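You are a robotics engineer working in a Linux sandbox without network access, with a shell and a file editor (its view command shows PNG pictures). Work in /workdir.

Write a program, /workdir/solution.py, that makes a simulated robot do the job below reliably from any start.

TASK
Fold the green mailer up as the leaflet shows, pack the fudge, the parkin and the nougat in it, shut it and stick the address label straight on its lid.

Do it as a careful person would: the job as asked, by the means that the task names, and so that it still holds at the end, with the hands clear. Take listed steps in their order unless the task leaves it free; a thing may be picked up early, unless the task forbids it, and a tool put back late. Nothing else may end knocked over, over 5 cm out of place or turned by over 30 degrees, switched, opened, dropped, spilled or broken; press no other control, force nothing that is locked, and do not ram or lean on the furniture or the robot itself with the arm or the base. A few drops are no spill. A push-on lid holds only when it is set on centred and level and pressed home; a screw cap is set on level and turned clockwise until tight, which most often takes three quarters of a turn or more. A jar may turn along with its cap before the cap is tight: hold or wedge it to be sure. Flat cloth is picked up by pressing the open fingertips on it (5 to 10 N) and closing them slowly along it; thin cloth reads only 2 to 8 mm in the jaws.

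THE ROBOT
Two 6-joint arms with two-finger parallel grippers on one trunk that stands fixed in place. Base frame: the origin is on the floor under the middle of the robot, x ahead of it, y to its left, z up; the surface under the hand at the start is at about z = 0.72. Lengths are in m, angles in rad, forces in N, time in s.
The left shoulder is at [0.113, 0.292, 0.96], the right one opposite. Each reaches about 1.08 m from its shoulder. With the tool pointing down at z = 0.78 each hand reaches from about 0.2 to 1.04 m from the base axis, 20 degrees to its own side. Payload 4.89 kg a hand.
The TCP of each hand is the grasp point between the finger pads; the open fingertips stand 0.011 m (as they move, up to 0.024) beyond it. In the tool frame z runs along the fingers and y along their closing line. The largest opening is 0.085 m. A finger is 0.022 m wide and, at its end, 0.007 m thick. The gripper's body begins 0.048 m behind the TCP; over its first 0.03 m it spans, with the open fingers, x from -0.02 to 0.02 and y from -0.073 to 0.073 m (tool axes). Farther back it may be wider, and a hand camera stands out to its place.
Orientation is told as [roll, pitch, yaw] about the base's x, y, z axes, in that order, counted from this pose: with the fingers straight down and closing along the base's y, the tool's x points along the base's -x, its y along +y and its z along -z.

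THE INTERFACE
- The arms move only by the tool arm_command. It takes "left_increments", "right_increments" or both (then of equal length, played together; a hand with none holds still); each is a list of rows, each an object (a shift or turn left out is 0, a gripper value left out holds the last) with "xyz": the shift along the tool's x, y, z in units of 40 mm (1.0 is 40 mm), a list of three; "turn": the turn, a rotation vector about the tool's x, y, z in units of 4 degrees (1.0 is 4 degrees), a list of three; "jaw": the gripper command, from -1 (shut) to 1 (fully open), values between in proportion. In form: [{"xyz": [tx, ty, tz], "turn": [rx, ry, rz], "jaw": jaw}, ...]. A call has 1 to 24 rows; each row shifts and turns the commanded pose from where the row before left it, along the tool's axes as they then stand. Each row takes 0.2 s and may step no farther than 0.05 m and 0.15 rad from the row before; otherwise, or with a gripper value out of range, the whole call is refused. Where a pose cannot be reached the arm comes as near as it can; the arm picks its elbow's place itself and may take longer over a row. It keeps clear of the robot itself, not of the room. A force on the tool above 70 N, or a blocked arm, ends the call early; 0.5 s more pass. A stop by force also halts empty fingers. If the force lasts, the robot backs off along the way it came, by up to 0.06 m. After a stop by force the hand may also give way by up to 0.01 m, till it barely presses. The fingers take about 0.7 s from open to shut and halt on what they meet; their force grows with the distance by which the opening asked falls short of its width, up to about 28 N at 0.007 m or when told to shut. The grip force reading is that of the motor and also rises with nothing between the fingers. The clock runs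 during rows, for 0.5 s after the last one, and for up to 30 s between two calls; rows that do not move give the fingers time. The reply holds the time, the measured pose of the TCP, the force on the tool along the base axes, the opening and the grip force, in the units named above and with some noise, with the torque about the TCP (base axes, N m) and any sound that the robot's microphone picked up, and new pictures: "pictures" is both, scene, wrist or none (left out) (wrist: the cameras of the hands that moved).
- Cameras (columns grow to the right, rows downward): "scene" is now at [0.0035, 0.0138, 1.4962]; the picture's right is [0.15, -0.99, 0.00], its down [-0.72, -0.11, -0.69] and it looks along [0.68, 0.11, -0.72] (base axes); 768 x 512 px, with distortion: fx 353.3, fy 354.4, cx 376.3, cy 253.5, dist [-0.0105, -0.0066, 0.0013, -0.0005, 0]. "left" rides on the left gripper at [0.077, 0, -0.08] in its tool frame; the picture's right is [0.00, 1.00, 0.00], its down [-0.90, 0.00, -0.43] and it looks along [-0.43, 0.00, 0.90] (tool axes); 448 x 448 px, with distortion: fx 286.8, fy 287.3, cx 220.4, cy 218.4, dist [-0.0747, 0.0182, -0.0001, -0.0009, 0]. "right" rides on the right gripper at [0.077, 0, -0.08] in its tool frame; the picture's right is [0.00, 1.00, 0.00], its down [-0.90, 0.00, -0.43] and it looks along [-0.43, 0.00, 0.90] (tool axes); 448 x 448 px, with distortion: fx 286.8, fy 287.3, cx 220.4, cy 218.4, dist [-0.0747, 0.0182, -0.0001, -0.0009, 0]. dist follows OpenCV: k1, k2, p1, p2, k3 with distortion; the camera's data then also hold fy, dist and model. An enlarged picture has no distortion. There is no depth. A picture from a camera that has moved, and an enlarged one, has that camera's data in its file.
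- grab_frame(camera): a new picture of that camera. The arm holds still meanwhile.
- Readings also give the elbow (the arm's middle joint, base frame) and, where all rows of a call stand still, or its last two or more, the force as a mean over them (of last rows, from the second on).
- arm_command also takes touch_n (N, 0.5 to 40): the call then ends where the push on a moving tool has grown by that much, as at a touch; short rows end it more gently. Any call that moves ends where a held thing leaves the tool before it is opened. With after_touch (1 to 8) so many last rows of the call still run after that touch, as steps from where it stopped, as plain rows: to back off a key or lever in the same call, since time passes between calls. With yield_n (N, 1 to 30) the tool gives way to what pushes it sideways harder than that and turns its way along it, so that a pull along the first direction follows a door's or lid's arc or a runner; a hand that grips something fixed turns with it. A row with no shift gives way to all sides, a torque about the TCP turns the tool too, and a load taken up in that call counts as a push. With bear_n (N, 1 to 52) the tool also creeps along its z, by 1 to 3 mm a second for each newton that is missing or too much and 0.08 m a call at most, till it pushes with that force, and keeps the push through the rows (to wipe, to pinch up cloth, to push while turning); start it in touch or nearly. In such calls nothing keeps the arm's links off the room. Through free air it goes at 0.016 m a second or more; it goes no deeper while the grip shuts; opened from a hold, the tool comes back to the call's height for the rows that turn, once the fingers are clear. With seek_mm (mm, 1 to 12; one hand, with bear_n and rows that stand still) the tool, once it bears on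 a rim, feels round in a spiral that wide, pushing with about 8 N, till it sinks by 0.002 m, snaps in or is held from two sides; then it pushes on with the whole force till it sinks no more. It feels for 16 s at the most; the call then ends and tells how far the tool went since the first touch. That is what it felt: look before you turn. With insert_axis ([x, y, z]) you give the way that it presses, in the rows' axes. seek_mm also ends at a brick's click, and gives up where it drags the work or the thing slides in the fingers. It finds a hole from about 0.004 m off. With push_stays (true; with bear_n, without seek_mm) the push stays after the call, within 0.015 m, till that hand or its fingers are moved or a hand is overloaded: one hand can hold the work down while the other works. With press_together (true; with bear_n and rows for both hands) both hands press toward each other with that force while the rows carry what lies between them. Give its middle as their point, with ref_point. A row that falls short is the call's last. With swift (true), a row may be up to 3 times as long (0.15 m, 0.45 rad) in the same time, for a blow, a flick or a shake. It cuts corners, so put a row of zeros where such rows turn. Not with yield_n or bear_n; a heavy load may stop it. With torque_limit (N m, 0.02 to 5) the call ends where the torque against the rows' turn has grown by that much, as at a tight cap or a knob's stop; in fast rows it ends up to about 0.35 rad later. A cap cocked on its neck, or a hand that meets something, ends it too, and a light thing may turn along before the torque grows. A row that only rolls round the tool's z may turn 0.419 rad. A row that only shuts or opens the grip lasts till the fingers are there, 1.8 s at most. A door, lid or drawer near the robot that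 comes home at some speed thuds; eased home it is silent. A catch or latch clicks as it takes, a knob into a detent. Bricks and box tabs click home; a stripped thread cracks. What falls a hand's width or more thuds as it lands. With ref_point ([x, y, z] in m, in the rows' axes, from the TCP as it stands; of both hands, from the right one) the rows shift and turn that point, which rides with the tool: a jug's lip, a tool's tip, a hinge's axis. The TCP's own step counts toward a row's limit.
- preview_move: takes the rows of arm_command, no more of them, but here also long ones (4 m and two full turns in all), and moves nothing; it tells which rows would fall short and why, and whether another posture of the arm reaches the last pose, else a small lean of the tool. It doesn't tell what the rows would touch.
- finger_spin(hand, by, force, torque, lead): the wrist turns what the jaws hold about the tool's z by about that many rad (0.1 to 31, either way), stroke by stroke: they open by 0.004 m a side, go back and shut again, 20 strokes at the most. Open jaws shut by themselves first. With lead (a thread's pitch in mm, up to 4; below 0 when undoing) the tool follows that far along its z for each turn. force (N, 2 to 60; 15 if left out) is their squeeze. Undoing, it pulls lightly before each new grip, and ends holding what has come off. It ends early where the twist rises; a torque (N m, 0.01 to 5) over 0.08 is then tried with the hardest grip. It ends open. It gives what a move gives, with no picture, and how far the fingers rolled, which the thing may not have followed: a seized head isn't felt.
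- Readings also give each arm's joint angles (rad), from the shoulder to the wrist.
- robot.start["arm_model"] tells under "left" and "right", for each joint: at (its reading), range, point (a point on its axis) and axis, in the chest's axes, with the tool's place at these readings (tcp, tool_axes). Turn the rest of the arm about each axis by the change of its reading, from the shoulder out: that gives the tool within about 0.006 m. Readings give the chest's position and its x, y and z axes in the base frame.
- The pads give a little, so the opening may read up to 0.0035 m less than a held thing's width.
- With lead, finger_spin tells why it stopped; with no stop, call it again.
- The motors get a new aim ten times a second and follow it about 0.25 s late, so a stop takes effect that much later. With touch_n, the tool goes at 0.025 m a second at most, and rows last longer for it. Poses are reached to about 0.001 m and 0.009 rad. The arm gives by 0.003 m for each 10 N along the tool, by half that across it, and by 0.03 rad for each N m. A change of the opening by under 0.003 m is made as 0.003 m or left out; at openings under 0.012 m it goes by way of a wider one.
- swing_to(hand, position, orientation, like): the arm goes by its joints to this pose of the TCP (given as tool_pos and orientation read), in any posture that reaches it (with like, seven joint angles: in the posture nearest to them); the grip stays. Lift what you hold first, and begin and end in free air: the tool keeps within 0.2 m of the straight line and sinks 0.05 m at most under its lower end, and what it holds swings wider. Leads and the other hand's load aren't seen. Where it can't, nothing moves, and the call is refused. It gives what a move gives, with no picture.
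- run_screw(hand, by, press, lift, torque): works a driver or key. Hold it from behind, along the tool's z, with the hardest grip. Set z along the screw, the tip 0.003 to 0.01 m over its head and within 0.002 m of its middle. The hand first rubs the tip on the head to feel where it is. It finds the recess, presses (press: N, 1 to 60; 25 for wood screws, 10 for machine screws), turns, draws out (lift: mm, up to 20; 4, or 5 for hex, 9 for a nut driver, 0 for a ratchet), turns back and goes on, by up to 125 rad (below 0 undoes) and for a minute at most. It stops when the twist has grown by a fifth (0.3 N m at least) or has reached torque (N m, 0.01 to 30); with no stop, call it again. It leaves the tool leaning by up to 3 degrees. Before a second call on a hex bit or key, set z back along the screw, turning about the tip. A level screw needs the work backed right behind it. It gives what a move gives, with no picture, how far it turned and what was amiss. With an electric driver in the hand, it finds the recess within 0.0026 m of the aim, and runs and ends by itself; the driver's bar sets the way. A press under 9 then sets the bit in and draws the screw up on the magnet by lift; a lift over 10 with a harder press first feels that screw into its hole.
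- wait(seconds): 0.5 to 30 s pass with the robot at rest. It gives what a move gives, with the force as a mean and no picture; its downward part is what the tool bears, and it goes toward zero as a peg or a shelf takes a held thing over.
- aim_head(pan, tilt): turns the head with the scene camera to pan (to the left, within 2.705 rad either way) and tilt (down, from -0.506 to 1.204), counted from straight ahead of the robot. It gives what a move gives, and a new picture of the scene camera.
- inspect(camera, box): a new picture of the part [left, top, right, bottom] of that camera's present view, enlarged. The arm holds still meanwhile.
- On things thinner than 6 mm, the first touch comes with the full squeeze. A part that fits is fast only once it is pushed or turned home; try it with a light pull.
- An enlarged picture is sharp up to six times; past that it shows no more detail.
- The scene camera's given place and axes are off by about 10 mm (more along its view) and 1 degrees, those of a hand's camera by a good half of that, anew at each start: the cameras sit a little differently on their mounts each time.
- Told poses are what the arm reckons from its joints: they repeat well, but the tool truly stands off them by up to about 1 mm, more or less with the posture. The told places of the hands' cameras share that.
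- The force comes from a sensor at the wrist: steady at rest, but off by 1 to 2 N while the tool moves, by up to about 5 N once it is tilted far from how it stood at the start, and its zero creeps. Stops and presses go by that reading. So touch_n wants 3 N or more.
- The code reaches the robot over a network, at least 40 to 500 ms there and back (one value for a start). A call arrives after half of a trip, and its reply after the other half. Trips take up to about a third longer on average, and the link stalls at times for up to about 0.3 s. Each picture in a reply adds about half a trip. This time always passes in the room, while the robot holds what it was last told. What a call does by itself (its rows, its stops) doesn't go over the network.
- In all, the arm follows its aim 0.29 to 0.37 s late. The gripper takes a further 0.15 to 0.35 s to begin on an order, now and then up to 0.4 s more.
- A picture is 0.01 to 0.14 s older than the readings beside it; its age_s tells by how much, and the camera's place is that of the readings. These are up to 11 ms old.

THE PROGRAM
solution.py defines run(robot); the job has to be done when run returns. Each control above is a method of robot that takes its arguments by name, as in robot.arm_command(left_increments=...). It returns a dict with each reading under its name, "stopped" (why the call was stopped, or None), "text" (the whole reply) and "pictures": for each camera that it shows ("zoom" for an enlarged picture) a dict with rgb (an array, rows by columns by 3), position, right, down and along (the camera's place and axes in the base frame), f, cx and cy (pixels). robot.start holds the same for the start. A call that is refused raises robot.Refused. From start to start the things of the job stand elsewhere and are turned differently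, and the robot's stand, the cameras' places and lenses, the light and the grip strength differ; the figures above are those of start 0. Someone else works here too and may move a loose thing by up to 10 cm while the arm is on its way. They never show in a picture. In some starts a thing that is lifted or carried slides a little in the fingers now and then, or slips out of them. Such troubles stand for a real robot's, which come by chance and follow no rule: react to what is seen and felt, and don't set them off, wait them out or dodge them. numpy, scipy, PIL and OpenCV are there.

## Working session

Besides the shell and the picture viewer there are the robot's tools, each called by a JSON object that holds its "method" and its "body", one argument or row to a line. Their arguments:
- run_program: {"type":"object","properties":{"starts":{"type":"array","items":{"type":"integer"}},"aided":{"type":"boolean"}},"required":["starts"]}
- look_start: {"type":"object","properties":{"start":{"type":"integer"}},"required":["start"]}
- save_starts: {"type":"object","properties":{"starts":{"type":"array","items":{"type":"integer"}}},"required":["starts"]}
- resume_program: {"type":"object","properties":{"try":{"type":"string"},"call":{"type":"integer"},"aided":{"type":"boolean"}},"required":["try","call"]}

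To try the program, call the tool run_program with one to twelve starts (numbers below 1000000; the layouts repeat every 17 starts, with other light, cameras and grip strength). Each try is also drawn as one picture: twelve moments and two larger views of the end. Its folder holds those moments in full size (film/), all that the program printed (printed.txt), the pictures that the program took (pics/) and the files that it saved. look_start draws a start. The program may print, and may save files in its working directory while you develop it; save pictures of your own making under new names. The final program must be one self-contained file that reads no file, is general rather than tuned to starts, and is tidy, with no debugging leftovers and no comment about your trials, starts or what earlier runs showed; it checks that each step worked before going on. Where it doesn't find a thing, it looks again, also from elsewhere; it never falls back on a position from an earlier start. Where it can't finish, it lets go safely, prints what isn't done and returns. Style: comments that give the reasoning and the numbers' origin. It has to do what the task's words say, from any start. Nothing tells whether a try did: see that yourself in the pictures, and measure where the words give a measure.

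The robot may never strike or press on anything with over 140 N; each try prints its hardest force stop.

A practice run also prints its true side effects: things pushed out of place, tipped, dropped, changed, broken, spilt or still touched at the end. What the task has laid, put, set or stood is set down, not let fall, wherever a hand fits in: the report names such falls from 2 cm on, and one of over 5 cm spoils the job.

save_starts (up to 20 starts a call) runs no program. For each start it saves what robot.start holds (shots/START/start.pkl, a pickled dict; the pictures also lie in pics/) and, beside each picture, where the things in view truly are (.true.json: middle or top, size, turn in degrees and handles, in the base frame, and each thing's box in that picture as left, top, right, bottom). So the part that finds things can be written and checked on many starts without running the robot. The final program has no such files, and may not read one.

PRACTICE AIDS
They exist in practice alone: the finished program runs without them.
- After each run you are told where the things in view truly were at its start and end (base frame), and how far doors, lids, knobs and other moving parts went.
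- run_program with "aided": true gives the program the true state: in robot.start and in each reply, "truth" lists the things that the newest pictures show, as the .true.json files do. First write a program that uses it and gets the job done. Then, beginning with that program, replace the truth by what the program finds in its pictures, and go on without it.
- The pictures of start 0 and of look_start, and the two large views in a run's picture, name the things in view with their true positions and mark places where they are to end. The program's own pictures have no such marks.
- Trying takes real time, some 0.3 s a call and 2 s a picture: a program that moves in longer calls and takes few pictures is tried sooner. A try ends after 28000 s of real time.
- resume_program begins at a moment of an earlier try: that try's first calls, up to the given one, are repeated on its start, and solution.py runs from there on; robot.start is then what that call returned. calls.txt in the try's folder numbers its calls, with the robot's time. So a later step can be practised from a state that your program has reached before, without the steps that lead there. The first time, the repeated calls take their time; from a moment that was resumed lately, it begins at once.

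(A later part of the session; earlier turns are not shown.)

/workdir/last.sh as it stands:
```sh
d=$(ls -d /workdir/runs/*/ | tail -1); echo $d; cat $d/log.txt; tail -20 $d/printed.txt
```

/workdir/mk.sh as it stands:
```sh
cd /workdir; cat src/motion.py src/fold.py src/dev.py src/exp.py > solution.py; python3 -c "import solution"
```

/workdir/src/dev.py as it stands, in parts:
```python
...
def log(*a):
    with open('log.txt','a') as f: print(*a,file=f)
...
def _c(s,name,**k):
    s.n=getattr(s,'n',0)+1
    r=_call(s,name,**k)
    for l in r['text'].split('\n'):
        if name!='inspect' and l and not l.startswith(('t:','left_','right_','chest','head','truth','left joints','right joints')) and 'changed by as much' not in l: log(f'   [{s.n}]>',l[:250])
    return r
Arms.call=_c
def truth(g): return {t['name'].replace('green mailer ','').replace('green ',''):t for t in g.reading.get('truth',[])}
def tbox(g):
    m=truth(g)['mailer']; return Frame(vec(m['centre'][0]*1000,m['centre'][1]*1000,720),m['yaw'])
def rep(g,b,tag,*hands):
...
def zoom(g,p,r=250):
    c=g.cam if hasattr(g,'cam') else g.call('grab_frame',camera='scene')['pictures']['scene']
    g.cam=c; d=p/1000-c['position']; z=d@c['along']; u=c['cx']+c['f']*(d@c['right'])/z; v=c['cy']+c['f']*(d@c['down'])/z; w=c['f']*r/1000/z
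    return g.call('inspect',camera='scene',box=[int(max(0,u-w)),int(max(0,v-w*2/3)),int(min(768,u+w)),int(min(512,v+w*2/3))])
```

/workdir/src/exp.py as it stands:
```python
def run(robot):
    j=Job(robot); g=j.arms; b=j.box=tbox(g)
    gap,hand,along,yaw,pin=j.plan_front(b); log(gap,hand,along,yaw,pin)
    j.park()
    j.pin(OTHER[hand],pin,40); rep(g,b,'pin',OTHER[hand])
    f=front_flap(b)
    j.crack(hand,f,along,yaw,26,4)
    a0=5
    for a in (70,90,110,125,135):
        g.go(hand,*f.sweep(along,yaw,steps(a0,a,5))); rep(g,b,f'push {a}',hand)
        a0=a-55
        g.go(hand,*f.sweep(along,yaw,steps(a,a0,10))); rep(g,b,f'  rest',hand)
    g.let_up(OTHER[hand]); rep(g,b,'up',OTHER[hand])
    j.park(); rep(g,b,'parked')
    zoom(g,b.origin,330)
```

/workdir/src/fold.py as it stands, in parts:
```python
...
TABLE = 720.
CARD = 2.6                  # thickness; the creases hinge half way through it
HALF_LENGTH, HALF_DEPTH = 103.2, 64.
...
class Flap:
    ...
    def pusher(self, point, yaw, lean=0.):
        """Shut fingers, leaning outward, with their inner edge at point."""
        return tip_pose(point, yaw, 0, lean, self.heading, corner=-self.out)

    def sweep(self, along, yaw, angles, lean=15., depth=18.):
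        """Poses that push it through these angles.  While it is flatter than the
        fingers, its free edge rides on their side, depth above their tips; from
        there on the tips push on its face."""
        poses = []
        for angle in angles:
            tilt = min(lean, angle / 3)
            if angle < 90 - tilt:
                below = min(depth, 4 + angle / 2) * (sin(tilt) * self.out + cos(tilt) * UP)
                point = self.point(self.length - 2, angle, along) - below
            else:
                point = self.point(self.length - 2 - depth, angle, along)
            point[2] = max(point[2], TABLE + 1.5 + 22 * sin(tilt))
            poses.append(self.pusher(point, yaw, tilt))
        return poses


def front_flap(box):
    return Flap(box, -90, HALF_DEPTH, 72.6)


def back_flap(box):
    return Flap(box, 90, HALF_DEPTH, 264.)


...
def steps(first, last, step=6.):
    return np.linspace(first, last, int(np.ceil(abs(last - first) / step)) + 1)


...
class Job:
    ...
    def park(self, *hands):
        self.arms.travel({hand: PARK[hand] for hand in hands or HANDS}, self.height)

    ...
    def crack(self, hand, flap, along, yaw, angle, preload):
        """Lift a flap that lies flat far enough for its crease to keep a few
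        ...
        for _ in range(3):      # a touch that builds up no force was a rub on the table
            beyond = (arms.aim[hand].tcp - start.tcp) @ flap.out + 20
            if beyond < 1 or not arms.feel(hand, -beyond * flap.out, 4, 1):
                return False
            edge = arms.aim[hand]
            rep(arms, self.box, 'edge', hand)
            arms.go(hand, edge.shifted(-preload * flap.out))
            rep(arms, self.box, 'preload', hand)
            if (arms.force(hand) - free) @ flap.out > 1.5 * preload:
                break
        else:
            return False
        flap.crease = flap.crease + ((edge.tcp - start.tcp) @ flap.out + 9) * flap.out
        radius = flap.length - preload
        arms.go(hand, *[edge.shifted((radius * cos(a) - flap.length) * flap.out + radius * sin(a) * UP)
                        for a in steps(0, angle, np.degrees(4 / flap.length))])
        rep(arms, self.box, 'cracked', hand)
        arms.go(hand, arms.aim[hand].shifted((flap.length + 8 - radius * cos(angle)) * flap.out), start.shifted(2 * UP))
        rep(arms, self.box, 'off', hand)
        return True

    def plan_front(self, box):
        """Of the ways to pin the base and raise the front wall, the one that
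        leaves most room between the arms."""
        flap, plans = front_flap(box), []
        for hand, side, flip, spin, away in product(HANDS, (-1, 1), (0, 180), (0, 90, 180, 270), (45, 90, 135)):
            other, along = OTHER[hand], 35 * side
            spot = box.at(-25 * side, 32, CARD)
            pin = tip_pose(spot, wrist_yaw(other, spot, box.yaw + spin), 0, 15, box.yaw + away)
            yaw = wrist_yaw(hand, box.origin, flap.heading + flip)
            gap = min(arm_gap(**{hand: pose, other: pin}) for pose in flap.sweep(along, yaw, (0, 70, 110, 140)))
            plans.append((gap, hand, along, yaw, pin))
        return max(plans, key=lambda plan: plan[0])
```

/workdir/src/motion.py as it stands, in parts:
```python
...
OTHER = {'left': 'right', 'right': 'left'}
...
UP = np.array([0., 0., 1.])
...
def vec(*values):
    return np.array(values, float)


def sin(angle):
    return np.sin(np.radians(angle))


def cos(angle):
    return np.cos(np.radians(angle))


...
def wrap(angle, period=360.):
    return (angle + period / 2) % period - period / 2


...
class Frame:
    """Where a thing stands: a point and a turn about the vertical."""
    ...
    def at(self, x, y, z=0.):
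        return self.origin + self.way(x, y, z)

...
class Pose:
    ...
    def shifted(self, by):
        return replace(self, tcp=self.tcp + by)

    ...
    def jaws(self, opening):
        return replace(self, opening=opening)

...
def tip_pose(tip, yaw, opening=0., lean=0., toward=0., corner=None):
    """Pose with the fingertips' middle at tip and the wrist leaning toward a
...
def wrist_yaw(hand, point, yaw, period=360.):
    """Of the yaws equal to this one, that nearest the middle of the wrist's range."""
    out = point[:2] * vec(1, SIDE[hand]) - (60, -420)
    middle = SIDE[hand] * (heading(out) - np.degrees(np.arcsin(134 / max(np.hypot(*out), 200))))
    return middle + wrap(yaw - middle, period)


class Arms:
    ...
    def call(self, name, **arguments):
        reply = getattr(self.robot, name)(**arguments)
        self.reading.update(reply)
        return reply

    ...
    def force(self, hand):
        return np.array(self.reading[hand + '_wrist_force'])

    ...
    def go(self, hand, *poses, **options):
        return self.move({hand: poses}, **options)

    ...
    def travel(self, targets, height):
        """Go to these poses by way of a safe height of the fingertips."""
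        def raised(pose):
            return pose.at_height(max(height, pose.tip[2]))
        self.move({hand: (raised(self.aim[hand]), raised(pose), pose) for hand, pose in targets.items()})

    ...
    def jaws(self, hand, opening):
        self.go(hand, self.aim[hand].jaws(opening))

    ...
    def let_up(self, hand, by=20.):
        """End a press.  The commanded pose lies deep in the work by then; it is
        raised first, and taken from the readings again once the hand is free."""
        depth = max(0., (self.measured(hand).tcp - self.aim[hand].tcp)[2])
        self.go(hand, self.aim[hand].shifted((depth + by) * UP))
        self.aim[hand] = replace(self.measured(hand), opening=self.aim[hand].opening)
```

{"method": "run_program", "body": {
  "starts": [0],
  "aided": true
}}

```text
start 0: the program ran to its end; ended at 73 s after 26 calls; force stops 0; side effects: none; picture: runs/015_start0/film.png
truly, at the start (base frame, m): green mailer middle [0.65, 0.095, 0.721], turned -128.0 degrees; fudge middle [0.744, 0.534, 0.728], turned 142.0 degrees; green mailer inside top [0.653, 0.093, 0.723], turned -128.0 degrees; parkin middle [0.876, 0.477, 0.728], turned 165.0 degrees; nougat middle [0.885, 0.56, 0.728], turned 175.0 degrees; address label middle [0.806, -0.307, 0.795], turned -115.0 degrees; green mailer right outer wall middle [0.564, -0.016, 0.721], turned to 0.0 degrees (shut 90.0, open 0.0); green mailer right wall top middle [0.54, -0.047, 0.721], turned to 0.0 degrees (shut 90.0, open 0.0); green mailer right inner wall middle [0.516, -0.078, 0.721], turned to 0.0 degrees (shut 90.0, open 0.0); green mailer right back ear middle [0.65, -0.067, 0.721], turned to 0.0 degrees (shut 90.0, open 0.0); green mailer right front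 ear middle [0.493, 0.054, 0.721], turned to -0.0 degrees (shut 90.0, open 0.0); green mailer back wall middle [0.73, 0.034, 0.721], turned to -0.0 degrees (shut 90.0, open 0.0); green mailer front wall middle [0.571, 0.157, 0.721], turned to 0.0 degrees (shut 90.0, open 0.0); green mailer right lid wing middle [0.735, -0.122, 0.721], turned to 0.0 degrees (shut 90.0, open 0.0); green mailer left front ear middle [0.65, 0.258, 0.721], turned to -0.0 degrees (shut 90.0, open 0.0); green mailer lid middle [0.808, -0.027, 0.721], turned to -0.0 degrees (shut 90.0, open 0.0)
truly, at the end (base frame, m): green mailer middle [0.653, 0.095, 0.722], turned -129.0 degrees; fudge middle [0.744, 0.534, 0.728], turned 142.0 degrees; green mailer inside top [0.656, 0.092, 0.723], turned -129.0 degrees; parkin middle [0.876, 0.477, 0.728], turned 165.0 degrees; nougat middle [0.885, 0.56, 0.728], turned 175.0 degrees; address label middle [0.806, -0.307, 0.795], turned -115.0 degrees
truly, parts that move: green mailer right outer wall turns from 90 (shut) to 0 (open) degrees: 0 at the start, 0 to 0 on the way, 0 at the end; green mailer right wall top turns from 90 (shut) to 0 (open) degrees: 0 at the start, 0 to 0 on the way, -0 at the end; green mailer right inner wall turns from 90 (shut) to 0 (open) degrees: 0 at the start, 0 to 0 on the way, 0 at the end; green mailer right back ear turns from 90 (shut) to 0 (open) degrees: 0 at the start, 0 to 0 on the way, 0 at the end; green mailer right front ear turns from 90 (shut) to 0 (open) degrees: -0 at the start, -0 to -0 on the way, -0 at the end; green mailer back wall turns from 90 (shut) to 0 (open) degrees: -0 at the start, -0 to -0 on the way, -0 at the end; green mailer front wall turns from 90 (shut) to 0 (open) degrees: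 0 at the start, 0 to 0.5 on the way, 0.5 at the end; green mailer right lid wing turns from 90 (shut) to 0 (open) degrees: 0 at the start, 0 to 0 on the way, 0 at the end
```

```bash
cd /workdir; sh last.sh
```

```text
/workdir/runs/015_start0/
53.41777678378175 left -35 -37.99999999999999 Pose(tcp=array([660.5827681 ,  49.4254681 , 745.81132102]), yaw=np.float64(142.0), lean=array([14.88819227,  1.82804015,  0.        ]), opening=0)
[5 14s] pin |r tip=[24.3 31.7 4. ] e=[-0.4 -0.4 18.6] F=[11.5 -6.3 41.3] o=0.0 box=[0. 0. 1.],-128.0,0
[9 26s] edge |l tip=[ -36.1 -147.3 0.7] e=[-1. 0. -0.5] F=[-0.3 -1.1 0. ] o=0.0 box=[-1. 1. 1.],-128.0,0
[10 27s] preload |l tip=[ -36.5 -146.9 0.9] e=[-1.4 -3.4 -0.3] F=[ -1.5 -10.2 0.4] o=0.0 box=[-1. 1. 1.],-128.0,0
[11 30s] cracked |l tip=[ -35.7 -136.3 31.1] e=[-0.6 -0. -0.2] F=[ 0.2 -0.2 -0.3] o=0.0 box=[-1. 2. 1.],-128.0,0
[12 31s] off |l tip=[ -35.6 -156.9 1.9] e=[-0.5 -0.3 -0.1] F=[-0.2 -0.2 0.3] o=0.0 box=[-1. 2. 1.],-128.0,0
[13 35s] push 70 |l tip=[-36. -95.4 46.4] e=[-1. -0.4 -0.6] F=[-0. -0.3 -0.2] o=0.0 box=[-2. 2. 1.],-129.0,0
[14 38s] rest |l tip=[ -35.8 -142.7 6.1] e=[-0.8 -0.5 0.2] F=[-0.1 -0.1 0.2] o=0.0 box=[-2. 2. 1.],-129.0,0
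[15 42s] push 90 |l tip=[-35.9 -75.2 50.3] e=[-0.9 0.4 -0.8] F=[-0.4 -0.3 -0.1] o=0.0 box=[-2. 2. 1.],-129.0,0
[16 44s] rest |l tip=[ -35.7 -130. 20.3] e=[-0.7 -0.7 -0.6] F=[ 0.2 0. -0.8] o=0.0 box=[-2. 2. 1.],-129.0,0
[17 49s] push 110 |l tip=[-35.8 -58.1 47.5] e=[-0.9 -0.5 -0.8] F=[-0.6 -0.6 -0.4] o=0.0 box=[-2. 2. 1.],-129.0,0
[18 51s] rest |l tip=[ -35.5 -111.8 37.9] e=[-0.6 -0.6 -0.3] F=[-0.4 0.1 -0.2] o=0.0 box=[-2. 2. 1.],-129.0,0
[19 55s] push 125 |l tip=[-35.8 -45.2 42. ] e=[-0.9 0. -0.3] F=[-0.6 -0.5 -0.2] o=0.0 box=[-2. 2. 1.],-129.0,0
[20 58s] rest |l tip=[-36.2 -95.2 46.5] e=[-1.2 -0.3 -0.5] F=[-0.5 0.1 -0.5] o=0.0 box=[-2. 2. 1.],-129.0,0
[21 61s] push 135 |l tip=[-36. -38.4 36.2] e=[-1. -0.4 -0.4] F=[-0.2 -0.1 -0.4] o=0.0 box=[-2. 2. 1.],-129.0,0
[22 64s] rest |l tip=[-35.5 -85. 48.9] e=[-0.6 -0.3 -1.1] F=[-0.7 0.1 -0.6] o=0.0 box=[-2. 2. 1.],-129.0,0
[23 65s] up |r tip=[24.8 31.3 21.9] e=[0. 0. 0.] F=[ 0.3 -0.1 0.3] o=0.0 box=[-2. 2. 2.],-129.0,0
[24 71s] parked box=[-2. 2. 2.],-129.0,0
   [25]> taken
```

```bash
cd /workdir; for r in 009 010 011; do echo == $r; sed -n '/^def run/,$p' runs/${r}_start0/solution.py | head -30; cut -c1-150 runs/${r}_start0/log.txt | head -24; done
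```

```text
== 009
def run(robot):
    g=Arms(robot); b=tbox(g); A,Bh='right','left'
    pin=tip_pose(b.at(20,35,10),wrist_yaw(A,b.origin,b.yaw-90+180),0,25,-90)
    yaw0=wrist_yaw(Bh,b.origin,b.yaw,180)
    g.move({A:[pin.shifted(100*UP),pin],Bh:[tip_pose(b.at(-30,-155,100),yaw0)]})
    g.feel(A,-12*UP); g.go(A,g.aim[A].shifted(-8*UP))
    g.press(A,20); rep(g,b,'pin',A)
    for yaw,op in ((yaw0,0),(yaw0-90,0),(yaw0,60)):
        def P(y,z): return tip_pose(b.at(-30,y,z),yaw,op,corner=b.way(0,1)).shifted(b.way(0,op+7 if op else 0))
        g.go(Bh,P(-142,20),P(-142,6))
        g.feel(Bh,-12*UP); rep(g,b,f'table {yaw} {op}',Bh) 
        t=g.measured(Bh).tip[2]-720
        for cl in (0.3,0.8,1.3):
            z=t+cl if not op else cl+0.3
            g.go(Bh,P(-142,6),P(-142,z)); rep(g,b,f' cl {cl}',Bh)
            g.feel(Bh,b.way(0,12),4,1); rep(g,b,' edge',Bh)
            e=g.aim[Bh]; L=72.6; r=L-2
            arc=lambda a,r=r: e.shifted(b.way(0,L-r*cos(a),r*sin(a)))
            g.go(Bh,arc(0)); rep(g,b,' preload',Bh)
            g.go(Bh,*[arc(a) for a in np.linspace(0,14,6)[1:]]); rep(g,b,f' arc',Bh)
            g.go(Bh,P(-145,18))
    rep(g,b,'end',A)
[4 8s] pin |r tip=[19.6 34.7 5.6] e=[-0.2 -0.3 6.8] F=[ 6.8 -1.7 19.5] o=0.0 box=[0. 0. 1.],-128.0,0
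[6 11s] table 52.00000000000001 0 |l tip=[ -29.1 -149.2 0.5] e=[ 0.9 -0.2 -0. ] F=[ 0. -0.4 0.1] o=0.0 box=[0. 0. 1.],-128.0,0
[7 12s] cl 0.3 |l tip=[ -29.6 -148.6 0.5] e=[ 0.3 0.3 -0.3] F=[-0.1 0.1 0.1] o=0.0 box=[0. 0. 1.],-128.0,0
[8 15s] edge |l tip=[ -29.7 -142.7 0.6] e=[ 0.3 0. -0.2] F=[-0.1 -1.1 -0.1] o=0.0 box=[0. 0. 1.],-128.0,0
[9 16s] preload |l tip=[ -30. -142.3 0.6] e=[-0. -1.5 -0.2] F=[-1. -4.3 0.3] o=0.0 box=[0. 0. 1.],-128.0,0
[10 18s] arc |l tip=[ -29.5 -138.5 17.8] e=[ 0.4 0.1 -0.1] F=[-0.1 -0.5 -0.3] o=0.0 box=[-1. 1. 1.],-128.0,0
[12 21s] cl 0.8 |l tip=[ -29.7 -148.7 1. ] e=[ 0.3 0.3 -0.3] F=[-0.1 -0.1 0.4] o=0.0 box=[-1. 1. 1.],-128.0,0
[13 24s] edge |l tip=[ -29.9 -142. 1.1] e=[ 0.1 0. -0.2] F=[-0.9 -2. -0.3] o=0.0 box=[-1. 1. 1.],-128.0,0
[14 25s] preload |l tip=[ -29.6 -140.1 2.8] e=[ 0.4 -0.1 1.5] F=[-0.6 -2. 4.2] o=0.0 box=[-1. 1. 1.],-128.0,0
[15 27s] arc |l tip=[ -30.2 -137.6 17.7] e=[-0.3 0.3 -0.7] F=[-0.1 -0.2 -0.2] o=0.0 box=[-1. 1. 1.],-128.0,0
[17 30s] cl 1.3 |l tip=[ -29.7 -148.5 1.7] e=[ 0.2 0.5 -0.1] F=[ 0.1 -0.1 0. ] o=0.0 box=[-1. 1. 1.],-128.0,0
[18 33s] edge |l tip=[ -30. -140.6 2.6] e=[-0. 0. 0.8] F=[1.3 1.5 3.6] o=0.0 box=[-1. 1. 1.],-128.0,0
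[19 34s] preload |l tip=[ -29.9 -140. 2.8] e=[ 0.1 -1.3 1. ] F=[-0.3 -2. 2.6] o=0.0 box=[-1. 1. 1.],-128.0,0
[20 36s] arc |l tip=[ -29.5 -137. 18.1] e=[ 0.5 -0.4 -0.8] F=[ 0. -0.4 -0.2] o=0.0 box=[-1. 1. 1.],-128.0,0
[23 43s] table -37.99999999999999 0 |l tip=[ -29.5 -154.6 0.3] e=[ 0.5 -1.7 -0. ] F=[-0.3 -0.4 0.2] o=0.0 box=[-1. 0. 1.],-128.0,0
[24 44s] cl 0.3 |l tip=[ -29.7 -154.4 0.5] e=[ 0.3 -1.4 -0.1] F=[-0.3 0. 0.4] o=0.0 box=[-1. 0. 1.],-128.0,0
[25 47s] edge |l tip=[ -29.4 -147.1 0.6] e=[ 0.6 0. -0. ] F=[-0.2 -0.2 0. ] o=0.0 box=[-1. 0. 1.],-128.0,0
[26 49s] preload |l tip=[ -29.8 -146.8 0.5] e=[ 0.2 -1.4 -0.1] F=[-0.3 -4.3 0. ] o=0.0 box=[-1. 0. 1.],-128.0,0
[27 51s] arc |l tip=[ -30. -142.9 17.7] e=[-0.1 0.2 0. ] F=[-0.1 0.1 -0.5] o=0.0 box=[-1. 2. 1.],-128.0,0
[29 53s] cl 0.8 |l tip=[ -29.6 -153.2 1. ] e=[ 0.4 -0.2 -0.1] F=[0.1 0.2 0.1] o=0.0 box=[-2. 1. 1.],-128.0,0
[30 56s] edge |l tip=[ -29.3 -146.6 1. ] e=[ 0.6 0. -0.1] F=[-0.4 -0.2 0.3] o=0.0 box=[-2. 1. 1.],-128.0,0
[31 58s] preload |l tip=[ -29.6 -146.3 1.1] e=[ 0.3 -1.6 -0. ] F=[ 0.6 -5.2 0.1] o=0.0 box=[-2. 1. 1.],-128.0,0
[32 60s] arc |l tip=[ -29.6 -141.8 17.6] e=[ 0.3 0.6 -0.6] F=[-0.4 -0. -0.7] o=0.0 box=[-2. 1. 1.],-128.0,0
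[34 62s] cl 1.3 |l tip=[ -29.4 -153. 1.3] e=[ 0.5 0. -0.3] F=[-0.1 -0.2 0.2] o=0.0 box=[-2. 1. 1.],-128.0,0
== 010
def run(robot):
    g=Arms(robot); b=tbox(g); A,Bh='right','left'
    pin=tip_pose(b.at(-25,48,8),wrist_yaw(A,b.origin,b.yaw-90+180),0,5,-90)
    yaw=wrist_yaw(Bh,b.origin,b.yaw,180)-90
    g.move({A:[pin.shifted(100*UP),pin],Bh:[tip_pose(b.at(-30,-155,100),yaw)]})
    g.feel(A,-12*UP); g.go(A,g.aim[A].shifted(-10*UP))
    g.press(A,30); rep(g,b,'pin',A)
    def P(y,z): return tip_pose(b.at(-30,y,z),yaw,0,corner=b.way(0,1))
    for pre,steps,rows in ((2,[1,2,3,5,8,14],1),(4,[1,2,3,5,8,14],1),(4,[14],14),(4,[14],5),(6,[14],5)):
            log('--',pre,steps,rows)
            g.go(Bh,P(-142,6),P(-142,1.2))
            g.feel(Bh,b.way(0,16),4,1); rep(g,b,' edge',Bh)
            e=g.aim[Bh]; L=72.6; r=L-pre
            arc=lambda a,r=r: e.shifted(b.way(0,L-r*cos(a),r*sin(a)))
            g.go(Bh,arc(0)); rep(g,b,' preload',Bh); a0=0
            for a1 in steps:
                g.go(Bh,*[arc(a) for a in np.linspace(a0,a1,rows+1)[1:]]); rep(g,b,f' arc {a1} {truth(g)["front wall"]["now"]}',Bh); a0=a1
            g.go(Bh,P(-145,18))
    rep(g,b,'end',A)
[4 8s] pin |r tip=[-25.7 48.2 2.6] e=[-0.7 -0. 9.2] F=[ 9.4 -3.9 29.5] o=0.0 box=[0. 0. 2.],-128.0,0
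-- 2 [1, 2, 3, 5, 8, 14] 1
[6 12s] edge |l tip=[ -30.8 -147.6 1.4] e=[-0.9 0. 0.2] F=[ 0.1 -1.8 0.2] o=0.0 box=[0. 0. 2.],-128.0,0
[7 13s] preload |l tip=[ -30.3 -147.5 1.2] e=[-0.4 -1.8 -0. ] F=[ 0.9 -4.7 0.6] o=0.0 box=[0. 0. 2.],-128.0,0
[8 14s] arc 1 0.7 |l tip=[ -30.3 -147.7 2.1] e=[-0.4 -2. -0.4] F=[ 0.5 -5.3 0. ] o=0.0 fw=1 box=[0. 0. 2.],-128.0,0
[9 16s] arc 2 1.3 |l tip=[ -30.4 -147.6 2.7] e=[-0.4 -2. -1. ] F=[ 0.2 -5.7 -0.5] o=0.0 fw=1 box=[0. 0. 2.],-128.0,0
[10 17s] arc 3 1.8 |l tip=[ -30.6 -147.3 3.6] e=[-0.6 -1.6 -1.3] F=[ 0.8 -5.2 -0.5] o=0.0 fw=2 box=[-1. 1. 2.],-128.0,0
[11 19s] arc 5 1.0 |l tip=[ -30.6 -145.2 6.8] e=[-0.7 0.1 -0.6] F=[-0. -0.1 -0.4] o=0.0 fw=1 box=[-1. 1. 2.],-128.0,0
[12 20s] arc 8 1.0 |l tip=[ -30.8 -145.2 10.3] e=[-0.8 -0.3 -0.8] F=[ 0.3 -0.4 -0.5] o=0.0 fw=1 box=[-1. 1. 2.],-128.0,0
[13 22s] arc 14 1.0 |l tip=[ -30.6 -143.8 17.2] e=[-0.6 -0.4 -1.1] F=[-0.1 0. -0.4] o=0.0 fw=1 box=[-1. 1. 2.],-128.0,0
-- 4 [1, 2, 3, 5, 8, 14] 1
[16 27s] edge |l tip=[ -30.7 -147.4 0.2] e=[-0.8 0. -1. ] F=[ 1.3 -2. 1.5] o=0.0 fw=1 box=[-1. 0. 2.],-128.0,0
[17 28s] preload |l tip=[ -30.8 -146.4 0.5] e=[-0.8 -2.8 -0.7] F=[ -0.2 -10.4 0.6] o=0.0 fw=1 box=[-1. 2. 2.],-128.0,0
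[18 30s] arc 1 1.2 |l tip=[ -31.2 -146.2 1. ] e=[-1.2 -2.6 -1.4] F=[-0.1 -8.5 -0.6] o=0.0 fw=1 box=[-1. 2. 2.],-128.0,0
[19 31s] arc 2 1.7 |l tip=[ -30.8 -146.2 1.7] e=[-0.8 -2.7 -1.9] F=[-0.4 -8.3 -0.9] o=0.0 fw=2 box=[-1. 2. 2.],-128.0,0
[20 32s] arc 3 2.7 |l tip=[ -31.1 -145.8 3.3] e=[-1.1 -2.3 -1.5] F=[-0.7 -7.9 -0.9] o=0.0 fw=3 box=[-1. 2. 2.],-128.0,0
[21 33s] arc 5 3.8 |l tip=[ -31.1 -145.8 5.8] e=[-1.1 -2.4 -1.4] F=[-0.9 -7.7 -1.1] o=0.0 fw=4 box=[-1. 2. 2.],-128.0,0
[22 34s] arc 8 5.4 |l tip=[ -31.1 -145.4 9.1] e=[-1.1 -2.4 -1.7] F=[-1.5 -9.2 -1.3] o=0.0 bw=1 fw=5 box=[-1. 2. 2.],-128.0,1
[23 36s] arc 14 8.6 |l tip=[ -31. -144.8 15.7] e=[-1. -3.2 -2.1] F=[-0.8 -9.5 -1.1] o=0.0 bw=2 fw=9 box=[-1. 2. 3.],-128.0,2
-- 4 [14] 14
[26 41s] edge |l tip=[ -30.4 -146. 1. ] e=[-0.5 0. -0.2] F=[-0. -0.1 0.3] o=0.0 box=[-1. 2. 2.],-128.0,0
[27 42s] preload |l tip=[ -30.6 -145.8 0.6] e=[-0.7 -3.5 -0.6] F=[ -0.4 -12.2 1.3] o=0.0 box=[-2. 2. 2.],-128.0,0
[28 46s] arc 14 8.6 |l tip=[ -30.7 -144. 15.9] e=[-0.8 -3.7 -1.9] F=[ -1.2 -10.8 -1.1] o=0.0 bw=1 fw=9 box=[-2. 2. 3.],-128.0,1
-- 4 [14] 5
== 011
def run(robot):
    g=Arms(robot); b=tbox(g); A,Bh='right','left'
    pin=tip_pose(b.at(-25,30,12),wrist_yaw(A,b.origin,b.yaw-90+180),0,30,-90)
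    yaw=wrist_yaw(Bh,b.origin,b.yaw+90)
    def P(y,z): return tip_pose(b.at(-28,y,z),yaw,corner=b.way(0,1))
    log(arm_gap(P(-30,55),pin),pin.yaw,yaw)
    g.move({A:[pin.shifted(100*UP),pin],Bh:[P(-145,100),P(-145,6)]})
    g.press(A,30); rep(g,b,'pin',A)
    g.go(Bh,P(-142,1.2))
    g.feel(Bh,b.way(0,20),4,1); rep(g,b,'edge',A,Bh)
    e=g.aim[Bh]; L=72.6; r=L-4
    arc=lambda a,r=r: e.shifted(b.way(0,L-r*cos(a),r*sin(a)))
    g.go(Bh,arc(0)); rep(g,b,'preload',A,Bh)
    for a0 in range(0,70,14):
        g.go(Bh,*[arc(a) for a in np.linspace(a0,a0+14,5)[1:]]); rep(g,b,f'arc {a0+14}',Bh)
        if truth(g)['front wall']['now']<5: return
    g.go(Bh,arc(70,L+5),arc(45,L+8),P(-125,35),step=8); rep(g,b,'off',Bh)
    for a in (80,90,100,110,120,130):
        z=min(50,L*sin(a)-12)
        g.go(Bh,P(-64-z*cos(a)/sin(a)-1.4 if a>90 else -64-L*cos(a),z),step=8); rep(g,b,f'push {a}',Bh)
        g.go(Bh,P(-64-L*cos(a-35)-8,z),step=15); rep(g,b,f'  rest')
    g.call('wait',seconds=10); rep(g,b,'wait',A)
    g.move({A:[g.aim[A].shifted(150*UP)],Bh:[g.aim[Bh].shifted(100*UP)]}); rep(g,b,'up',A,Bh)
    g.go(A,tip_pose(vec(450,-350,950),0))
    yaw=wrist_yaw(Bh,b.origin,b.yaw,180)
    gp=tip_pose(b.at(-30,-64,45),yaw,40)
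    g.go(Bh,gp.shifted(80*UP),gp); g.jaws(Bh,0); rep(g,b,'grip',Bh); log(g.reading['left_finger_force'])
    b2=Frame(vec(500,50,720),-90)
    g.go(Bh,replace(g.aim[Bh],tcp=b2.to_world(b.to_local(gp.tcp)),yaw=yaw+b2.yaw-b.yaw),step=15,swing=4); rep(g,b2,'dragged',Bh)
    g.jaws(Bh,40); g.go(Bh,g.aim[Bh].shifted(100*UP),tip_pose(vec(450,350,950),0),pictures='scene'); rep(g,b2,'end',Bh)
-5.2617937485070385 -38.0 -37.99999999999999
[4 7s] pin |r tip=[-25.5 30.2 6.1] e=[-0.3 0.1 10.7] F=[ 6.1 -4.7 21.7] o=0.0 box=[0. 0. 1.],-128.0,0
[6 11s] edge |r tip=[-25.6 30.8 6.1] e=[-0.4 0.7 10.7] F=[ 5.5 -3.1 21.9] o=0.0 |l tip=[ -27.2 -147.6 1.7] e=[0.8 0. 0.5] F=[ 0.4 -0.5 0.1] o=0.0 box=
[7 12s] preload |r tip=[-25.5 32. 6.1] e=[-0.3 1.9 10.7] F=[ 5.1 -0.2 21.4] o=0.0 |l tip=[ -27.6 -145.9 1.1] e=[ 0.5 -2.1 -0.1] F=[-1. -8. 0.6] o=0.0 
[8 14s] arc 14 |l tip=[ -28. -141.6 17.6] e=[ 0.1 -0. -0.2] F=[ 0. -0.2 -0.3] o=0.0 box=[-0. 2. 1.],-128.0,0
```

```bash
cd /workdir; python3 - <<'E'
s=open('/workdir/src/fold.py').read()
s=s.replace("""            other, along = OTHER[hand], 35 * side
            spot = box.at(-25 * side, 32, CARD)""","""            other, along = OTHER[hand], 28 * side
            spot = box.at(along, 28, CARD)""")
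s=s.replace("> 1.5 * preload:","> 3:")
s=s.replace("steps(0, angle, np.degrees(4 / flap.length))","steps(0, angle, np.degrees(3 / flap.length))")
open('/workdir/src/fold.py','w').write(s)
s=open('/workdir/src/exp.py').read()
s=s.replace("pin,40","pin,45").replace("yaw,26,4","yaw,26,6")
open('/workdir/src/exp.py','w').write(s)
E
sh mk.sh
```

```text
(no output)
```

{"method": "run_program", "body": {
  "starts": [0],
  "aided": true
}}

```text
start 0: the program ran to its end; ended at 73 s after 26 calls; force stops 0; side effects: none; picture: runs/016_start0/film.png
truly, at the start (base frame, m): green mailer middle [0.65, 0.095, 0.721], turned -128.0 degrees; fudge middle [0.744, 0.534, 0.728], turned 142.0 degrees; green mailer inside top [0.653, 0.093, 0.723], turned -128.0 degrees; parkin middle [0.876, 0.477, 0.728], turned 165.0 degrees; nougat middle [0.885, 0.56, 0.728], turned 175.0 degrees; address label middle [0.806, -0.307, 0.795], turned -115.0 degrees; green mailer right outer wall middle [0.564, -0.016, 0.721], turned to 0.0 degrees (shut 90.0, open 0.0); green mailer right wall top middle [0.54, -0.047, 0.721], turned to 0.0 degrees (shut 90.0, open 0.0); green mailer right inner wall middle [0.516, -0.078, 0.721], turned to 0.0 degrees (shut 90.0, open 0.0); green mailer right back ear middle [0.65, -0.067, 0.721], turned to 0.0 degrees (shut 90.0, open 0.0); green mailer right front ear middle [0.493, 0.054, 0.721], turned to -0.0 degrees (shut 90.0, open 0.0); green mailer back wall middle [0.73, 0.034, 0.721], turned to -0.0 degrees (shut 90.0, open 0.0); green mailer front wall middle [0.571, 0.157, 0.721], turned to 0.0 degrees (shut 90.0, open 0.0); green mailer right lid wing middle [0.735, -0.122, 0.721], turned to 0.0 degrees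 (shut 90.0, open 0.0); green mailer left front ear middle [0.65, 0.258, 0.721], turned to -0.0 degrees (shut 90.0, open 0.0); green mailer lid middle [0.808, -0.027, 0.721], turned to -0.0 degrees (shut 90.0, open 0.0)
truly, at the end (base frame, m): green mailer middle [0.66, 0.089, 0.722], turned -127.0 degrees; fudge middle [0.744, 0.534, 0.728], turned 142.0 degrees; green mailer inside top [0.663, 0.087, 0.723], turned -127.0 degrees; parkin middle [0.876, 0.477, 0.728], turned 165.0 degrees; nougat middle [0.885, 0.56, 0.728], turned 175.0 degrees; address label middle [0.806, -0.307, 0.795], turned -115.0 degrees
truly, parts that move: green mailer right outer wall turns from 90 (shut) to 0 (open) degrees: 0 at the start, 0 to 0 on the way, 0 at the end; green mailer right wall top turns from 90 (shut) to 0 (open) degrees: 0 at the start, 0 to 0 on the way, -0 at the end; green mailer right inner wall turns from 90 (shut) to 0 (open) degrees: 0 at the start, 0 to 0 on the way, 0 at the end; green mailer right back ear turns from 90 (shut) to 0 (open) degrees: 0 at the start, 0 to 0.1 on the way, 0.1 at the end; green mailer right front ear turns from 90 (shut) to 0 (open) degrees: -0 at the start, -0 to -0 on the way, 0 at the end; green mailer back wall turns from 90 (shut) to 0 (open) degrees: -0 at the start, -0 to -0 on the way, 0 at the end; green mailer front wall turns from 90 (shut) to 0 (open) degrees: 0 at the start, 0 to 129.9 on the way, 73.9 at the end; green mailer right lid wing turns from 90 (shut) to 0 (open) degrees: 0 at the start, 0 to 0 on the way, 0 at the end
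```

```bash
cd /workdir; sh last.sh
```

```text
/workdir/runs/016_start0/
35.9808856291083 left 28 -37.99999999999999 Pose(tcp=array([659.72677699,  51.86809892, 745.81132102]), yaw=np.float64(142.0), lean=array([ 9.23492213, 11.8201613 ,  0.        ]), opening=0)
[5 14s] pin |r tip=[27.5 27.4 4.7] e=[-0.5 -0.7 21.5] F=[14. -7. 47.3] o=0.0 box=[0. 0. 1.],-128.0,0
[9 26s] edge |l tip=[ 27.4 -147.3 0.9] e=[-0.6 0. -0.4] F=[ 0.3 -1.2 -0.1] o=0.0 box=[0. 0. 1.],-128.0,0
[10 27s] preload |l tip=[ 27. -145.9 0.6] e=[-1. -4.3 -0.7] F=[ -0.5 -12.6 1.1] o=0.0 box=[-1. 2. 1.],-128.0,0
[11 30s] cracked |l tip=[ 27. -139.5 29. ] e=[-0.9 -4.5 -1.5] F=[ -1.9 -15.2 1.3] o=0.0 fw=23 box=[-1. 2. 1.],-128.0,0
[12 32s] off |l tip=[ 27.3 -156.5 1.8] e=[-0.8 0.1 -0.2] F=[0.1 0.2 0.5] o=0.0 fw=5 box=[-1. 2. 1.],-127.0,0
[13 36s] push 70 |l tip=[ 27.6 -96.1 46. ] e=[-0.4 -1. -1. ] F=[-0.6 -4.4 0. ] o=0.0 fw=64 box=[-2. 6. 1.],-127.0,0
[14 38s] rest |l tip=[ 27. -142.1 5.5] e=[-1.1 0.1 -0.4] F=[-0.2 0.4 -0.2] o=0.0 fw=30 box=[-2. 6. 1.],-127.0,0
[15 42s] push 90 |l tip=[ 27.2 -76.6 50.9] e=[-0.8 -0.9 -0.2] F=[ 0.7 -4.6 0.1] o=0.0 fw=82 box=[-2. 6. 1.],-127.0,0
[16 45s] rest |l tip=[ 27.1 -129.6 20. ] e=[-0.8 -0.2 -0.9] F=[ 0.4 0.2 -0.4] o=0.0 fw=40 box=[-2. 6. 1.],-127.0,0
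[17 49s] push 110 |l tip=[ 27.2 -57.9 48.6] e=[-0.9 -0.3 0.3] F=[ 0.1 -3.5 1.6] o=0.0 fw=103 box=[-2. 6. 1.],-127.0,0
[18 51s] rest |l tip=[ 27.3 -111.2 37.6] e=[-0.7 0.1 -0.6] F=[-0.1 0.4 -0.1] o=0.0 fw=52 box=[-2. 6. 1.],-127.0,0
[19 55s] push 125 |l tip=[ 27.2 -45.4 42.4] e=[-0.9 -0.1 0.1] F=[ 0.6 -3. 2.7] o=0.0 fw=119 box=[-2. 6. 1.],-127.0,0
[20 58s] rest |l tip=[ 27.4 -95.4 45.6] e=[-0.7 -0.3 -1.4] F=[ 0.4 -0.7 -0.7] o=0.0 fw=65 box=[-2. 6. 1.],-127.0,0
[21 62s] push 135 |l tip=[ 27.1 -38.1 37.1] e=[-0.9 0. 0.5] F=[-1.3 -2.2 3.3] o=0.0 fw=130 box=[-2. 6. 1.],-127.0,0
[22 64s] rest |l tip=[ 27.4 -84.6 48.7] e=[-0.7 0.2 -1.3] F=[-0.3 0.3 -0.5] o=0.0 fw=74 box=[-2. 6. 1.],-127.0,0
[23 65s] up |r tip=[27.5 27.5 24.3] e=[0. 0. 0.] F=[ 0.2 -0.2 0. ] o=0.0 fw=74 box=[-2. 6. 1.],-127.0,0
[24 72s] parked box=[-1. 12. 2.],-127.0,0
   [25]> taken
```

```bash
cd /workdir
python3 - <<'E'
s=open('/workdir/src/fold.py').read()
a=s.index("    def sweep("); b=s.index("def front_flap")
s=s[:a]+'''    def sweep(self, along, yaw, angles, lean=15.):
        """Poses that push it through these angles.  While it is flatter than the
        fingers, its free edge rides on their side; it only slides up them once
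        the push is steeper than the friction angle, 30 degrees.  Later the tips
        push on its face, and low down, where they bend no other crease."""
        poses = []
        for angle in angles:
            tilt = min(lean, angle / 3)
            depth = np.interp(angle, (30, 55), (5, 18))
            if angle < 90 - tilt:
                point = self.point(self.length - 2, angle, along) - depth * (sin(tilt) * self.out + cos(tilt) * UP)
            else:
                radius = self.length - 2 - depth
                point = self.point(np.interp(angle, (100, 130), (radius, min(radius, 95))), angle, along)
            point[2] = max(point[2], TABLE + 1.5 + 22 * sin(tilt))
            poses.append(self.pusher(point, yaw, tilt))
        return poses

    def bend(self, along, yaw, angles, lean):
        radius = min(self.length - 20, 95)
        return [self.pusher(self.point(radius, angle, along), yaw, lean) for angle in angles]


'''+s[b:]
s+='''
    def handle(self, hand, box, yaw, opening):
        """The grip on the raised front wall, below its thumb notch."""
        return tip_pose(box.at(0, -HALF_DEPTH, 32), yaw, 0).jaws(opening)

    def carry(self, goal):
        arms, box = self.arms, self.box
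        change = wrap(goal.yaw - box.yaw)
        hand = 'left' if box.origin[1] + goal.origin[1] > 0 else 'right'
        yaw = wrist_yaw(hand, box.origin, box.yaw + 90 + change / 2, 180) - change / 2
        arms.travel({hand: self.handle(hand, box, yaw, 60)}, self.height)
        arms.jaws(hand, 0)
        rep(arms, box, 'grip', hand)
        way = [Frame(box.origin + t * (goal.origin - box.origin), box.yaw + t * change) for t in np.linspace(0, 1, 9)]
        arms.go(hand, *[self.handle(hand, at, yaw + at.yaw - box.yaw, 0) for at in way[1:]], step=20, swing=4)
        arms.jaws(hand, 60)
        self.box = goal
        self.park(hand)
'''
open('/workdir/src/fold.py','w').write(s)
s=open('/workdir/src/dev.py').read()
s+='''
import pickle,os
def snap(g,tag,*pics):
    """save pictures with the truth for offline vision work"""
    os.makedirs('snaps',exist_ok=True)
    pickle.dump({'pics':pics,'truth':dict(getattr(g,'known',{})),'reading':{k:v for k,v in g.reading.items() if k not in('pictures','truth')}},open(f'snaps/{getattr(g,"n",0):03d}_{tag}.pkl','wb'))
def look(g,b,tag,r=330):
    g.cam=g.call('grab_frame',camera='scene')['pictures']['scene']
    z=zoom(g,b.origin+60*UP,r)['pictures']['zoom']; snap(g,tag,g.cam,z); rep(g,b,tag)
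'''
s=s.replace("    return r\nArms.call","    s.known={**getattr(s,'known',{}),**{t['name'].replace('green mailer ','').replace('green ',''):t for t in r.get('truth',[])}}\n    return r\nArms.call")
s=s.replace("if name!='inspect' and l","if name not in('inspect','grab_frame') and l")
open('/workdir/src/dev.py','w').write(s)
E
cat > src/exp.py <<'E'
def run(robot):
    j=Job(robot); g=j.arms; b=j.box=tbox(g)
    gap,hand,along,yaw,pin=j.plan_front(b); log(gap,hand,along,yaw,pin)
    j.park(); look(g,b,'flat',400)
    j.pin(OTHER[hand],pin,45); rep(g,b,'pin',OTHER[hand])
    f=front_flap(b)
    j.crack(hand,f,along,yaw,26,6)
    g.go(hand,*f.sweep(along,yaw,steps(5,147,5))); rep(g,b,'push',hand)
    g.go(hand,*f.bend(along,yaw,steps(147,70,10),15)); g.go(hand,g.aim[hand].shifted(30*f.out)); rep(g,b,f'  rest',hand)
    g.let_up(OTHER[hand]); rep(g,b,'up',OTHER[hand])
    j.park(); look(g,b,'front',400)
    j.box=tbox(g); j.carry(Frame(vec(520,0,720),-90)); b=j.box; look(g,b,'square',400)
    b=j.box=tbox(g)
    spot=b.at(-158,-22,CARD)
    j.pin('left',tip_pose(spot,wrist_yaw('left',spot,-90),0,35,b.yaw+180,corner=-UP),35); rep(g,b,'pin','left')
    f=back_flap(b); hand='right'; yaw=180; along=45
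    j.crack(hand,f,along,yaw,28,4)
    for a0,a1 in((5,50),(50,100),(100,130),(130,147)):
        g.go(hand,*f.sweep(along,yaw,steps(a0,a1,3),30)); rep(g,b,f'push {a1}',hand)
    g.go(hand,*f.bend(along,yaw,steps(147,70,8),30)); g.go(hand,g.aim[hand].shifted(60*f.out)); rep(g,b,f'  rest',hand)
    g.let_up('left'); j.height=TABLE+310; j.park(); look(g,b,'back',400)
E
sh mk.sh
```

```text
(no output)
```

{"method": "run_program", "body": {
  "starts": [0],
  "aided": true
}}

```text
start 0: the program crashed; ended at 79 s after 31 calls; force stops 0; side effects: tuck box left side is still touched; picture: runs/017_start0/film.png
truly, at the start (base frame, m): green mailer middle [0.65, 0.095, 0.721], turned -128.0 degrees; fudge middle [0.744, 0.534, 0.728], turned 142.0 degrees; green mailer inside top [0.653, 0.093, 0.723], turned -128.0 degrees; parkin middle [0.876, 0.477, 0.728], turned 165.0 degrees; nougat middle [0.885, 0.56, 0.728], turned 175.0 degrees; address label middle [0.806, -0.307, 0.795], turned -115.0 degrees; green mailer right outer wall middle [0.564, -0.016, 0.721], turned to 0.0 degrees (shut 90.0, open 0.0); green mailer right wall top middle [0.54, -0.047, 0.721], turned to 0.0 degrees (shut 90.0, open 0.0); green mailer right inner wall middle [0.516, -0.078, 0.721], turned to 0.0 degrees (shut 90.0, open 0.0); green mailer right back ear middle [0.65, -0.067, 0.721], turned to 0.0 degrees (shut 90.0, open 0.0); green mailer right front ear middle [0.493, 0.054, 0.721], turned to -0.0 degrees (shut 90.0, open 0.0); green mailer back wall middle [0.73, 0.034, 0.721], turned to -0.0 degrees (shut 90.0, open 0.0); green mailer front wall middle [0.571, 0.157, 0.721], turned to 0.0 degrees (shut 90.0, open 0.0); green mailer right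 lid wing middle [0.735, -0.122, 0.721], turned to 0.0 degrees (shut 90.0, open 0.0); green mailer left front ear middle [0.65, 0.258, 0.721], turned to -0.0 degrees (shut 90.0, open 0.0); green mailer lid middle [0.808, -0.027, 0.721], turned to -0.0 degrees (shut 90.0, open 0.0)
truly, at the end (base frame, m): green mailer middle [0.625, 0.108, 0.722], turned -129.0 degrees; fudge middle [0.744, 0.534, 0.728], turned 142.0 degrees; green mailer inside top [0.628, 0.106, 0.723], turned -129.0 degrees; parkin middle [0.876, 0.477, 0.728], turned 165.0 degrees; nougat middle [0.885, 0.56, 0.728], turned 175.0 degrees; address label middle [0.806, -0.307, 0.795], turned -115.0 degrees; green mailer left wall top middle [0.739, 0.248, 0.721], turned to 0.0 degrees (shut 90.0, open 0.0); green mailer left outer wall middle [0.713, 0.217, 0.721], turned to -0.0 degrees (shut 90.0, open 0.0); green mailer left inner wall middle [0.763, 0.278, 0.721], turned to 0.0 degrees (shut 90.0, open 0.0); green mailer left front ear middle [0.642, 0.26, 0.752], turned to -2.8 degrees (shut 90.0, open 0.0); green mailer left back ear middle [0.783, 0.146, 0.722], turned to 0.0 degrees (shut 90.0, open 0.0); green mailer front wall middle [0.562, 0.16, 0.753], turned to 60.9 degrees (shut 90.0, open 0.0); green mailer back wall middle [0.703, 0.045, 0.722], turned to -0.0 degrees (shut 90.0, open 0.0); green mailer left lid wing middle [0.855, 0.075, 0.722], turned to 0.0 degrees (shut 90.0, open 0.0); green mailer lid middle [0.779, -0.018, 0.722], turned to 0.0 degrees (shut 90.0, open 0.0); green mailer right front ear middle [0.479, 0.061, 0.751], turned to -3.4 degrees (shut 90.0, open 0.0)
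truly, parts that move: green mailer right outer wall turns from 90 (shut) to 0 (open) degrees: 0 at the start, 0 to 0 on the way, -0 at the end; green mailer right wall top turns from 90 (shut) to 0 (open) degrees: 0 at the start, 0 to 0 on the way, 0 at the end; green mailer right inner wall turns from 90 (shut) to 0 (open) degrees: 0 at the start, 0 to 0 on the way, 0 at the end; green mailer right back ear turns from 90 (shut) to 0 (open) degrees: 0 at the start, 0 to 0 on the way, 0 at the end; green mailer right front ear turns from 90 (shut) to 0 (open) degrees: -0 at the start, -13.1 to -0 on the way, -3.4 at the end; green mailer back wall turns from 90 (shut) to 0 (open) degrees: -0 at the start, -0 to -0 on the way, -0 at the end; green mailer front wall turns from 90 (shut) to 0 (open) degrees: 0 at the start, 0 to 141.8 on the way, 60.9 at the end; green mailer right lid wing turns from 90 (shut) to 0 (open) degrees: 0 at the start, 0 to 0 on the way, 0 at the end
Traceback (most recent call last):
  File "solution.py", line 505, in run
    j.pin('left',tip_pose(spot,wrist_yaw('left',spot,-90),0,35,b.yaw+180,corner=-UP),35); rep(g,b,'pin','left')
    ~~~~~^^^^^^^^^^^^^^^^^^^^^^^^^^^^^^^^^^^^^^^^^^^^^^^^^^^^^^^^^^^^^^^^^^^^^^^^^^^^^^^
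  File "solution.py", line 389, in pin
    raise Failed('the mailer was not under the hand')
<run_path>.Failed: the mailer was not under the hand
```

```bash
cd /workdir; sh last.sh
```

```text
/workdir/runs/017_start0/
35.9808856291083 left 28 -37.99999999999999 Pose(tcp=array([659.72677699,  51.86809892, 745.81132102]), yaw=np.float64(142.0), lean=array([ 9.23492213, 11.8201613 ,  0.        ]), opening=0)
[3 4s] flat box=[0. 0. 1.],-128.0,0
[7 15s] pin |r tip=[28. 27.7 4.9] e=[ 0. -0.4 21.7] F=[14.2 -6.7 48.1] o=0.0 box=[0. 0. 1.],-128.0,0
[11 26s] edge |l tip=[ 27.5 -147.5 1.2] e=[-0.5 0. -0. ] F=[ 0. -1.1 0.1] o=0.0 box=[0. 0. 1.],-128.0,0
[12 28s] preload |l tip=[ 27. -146.2 0.4] e=[-1. -4.4 -0.8] F=[ -0.5 -14.3 2.1] o=0.0 box=[-1. 2. 1.],-128.0,0
[13 31s] cracked |l tip=[ 27. -139.8 29.1] e=[-0.9 -4.6 -1.3] F=[ -2.2 -16.3 1.9] o=0.0 fw=23 box=[-1. 2. 1.],-128.0,0
[14 33s] off |l tip=[ 27. -156.5 2. ] e=[-1. 0.1 -0. ] F=[-0.1 0.2 0.3] o=0.0 fw=6 box=[-1. 2. 1.],-128.0,0
[16 41s] push |l tip=[ 27.3 -32.6 31.7] e=[-0.8 -1.5 3.5] F=[ 0.7 -6.8 8.8] o=0.0 fw=142 lfe=-13 rfe=-13 box=[-1. 2. 1.],-128.0,0
[18 45s] rest |l tip=[ 27. -123.4 46.9] e=[-1. 0.3 -0.5] F=[ 0. 0. -0.5] o=0.0 fw=74 lfe=-3 rfe=-3 box=[-1. 2. 1.],-128.0,0
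[19 46s] up |r tip=[27.2 27.4 24. ] e=[0. 0. 0.] F=[-0.5 -0.2 0. ] o=0.0 fw=74 lfe=-3 rfe=-3 box=[-1. 2. 2.],-128.0,0
[22 52s] front box=[-1. 2. 2.],-128.0,0
[24 60s] grip |l tip=[ 1.3 -64.4 33.7] e=[ 1.4 -0.4 1.7] F=[-0.1 0. 0.5] o=0.0 fw=69 lfe=-3 rfe=-3 box=[-2. -1. 2.],-128.0,0
[29 71s] square box=[-108. 105. 2.],-129.0,0
Traceback (most recent call last):
  File "solution.py", line 505, in run
    j.pin('left',tip_pose(spot,wrist_yaw('left',spot,-90),0,35,b.yaw+180,corner=-UP),35); rep(g,b,'pin','left')
    ~~~~~^^^^^^^^^^^^^^^^^^^^^^^^^^^^^^^^^^^^^^^^^^^^^^^^^^^^^^^^^^^^^^^^^^^^^^^^^^^^^^^
  File "solution.py", line 389, in pin
    raise Failed('the mailer was not under the hand')
<run_path>.Failed: the mailer was not under the hand
```

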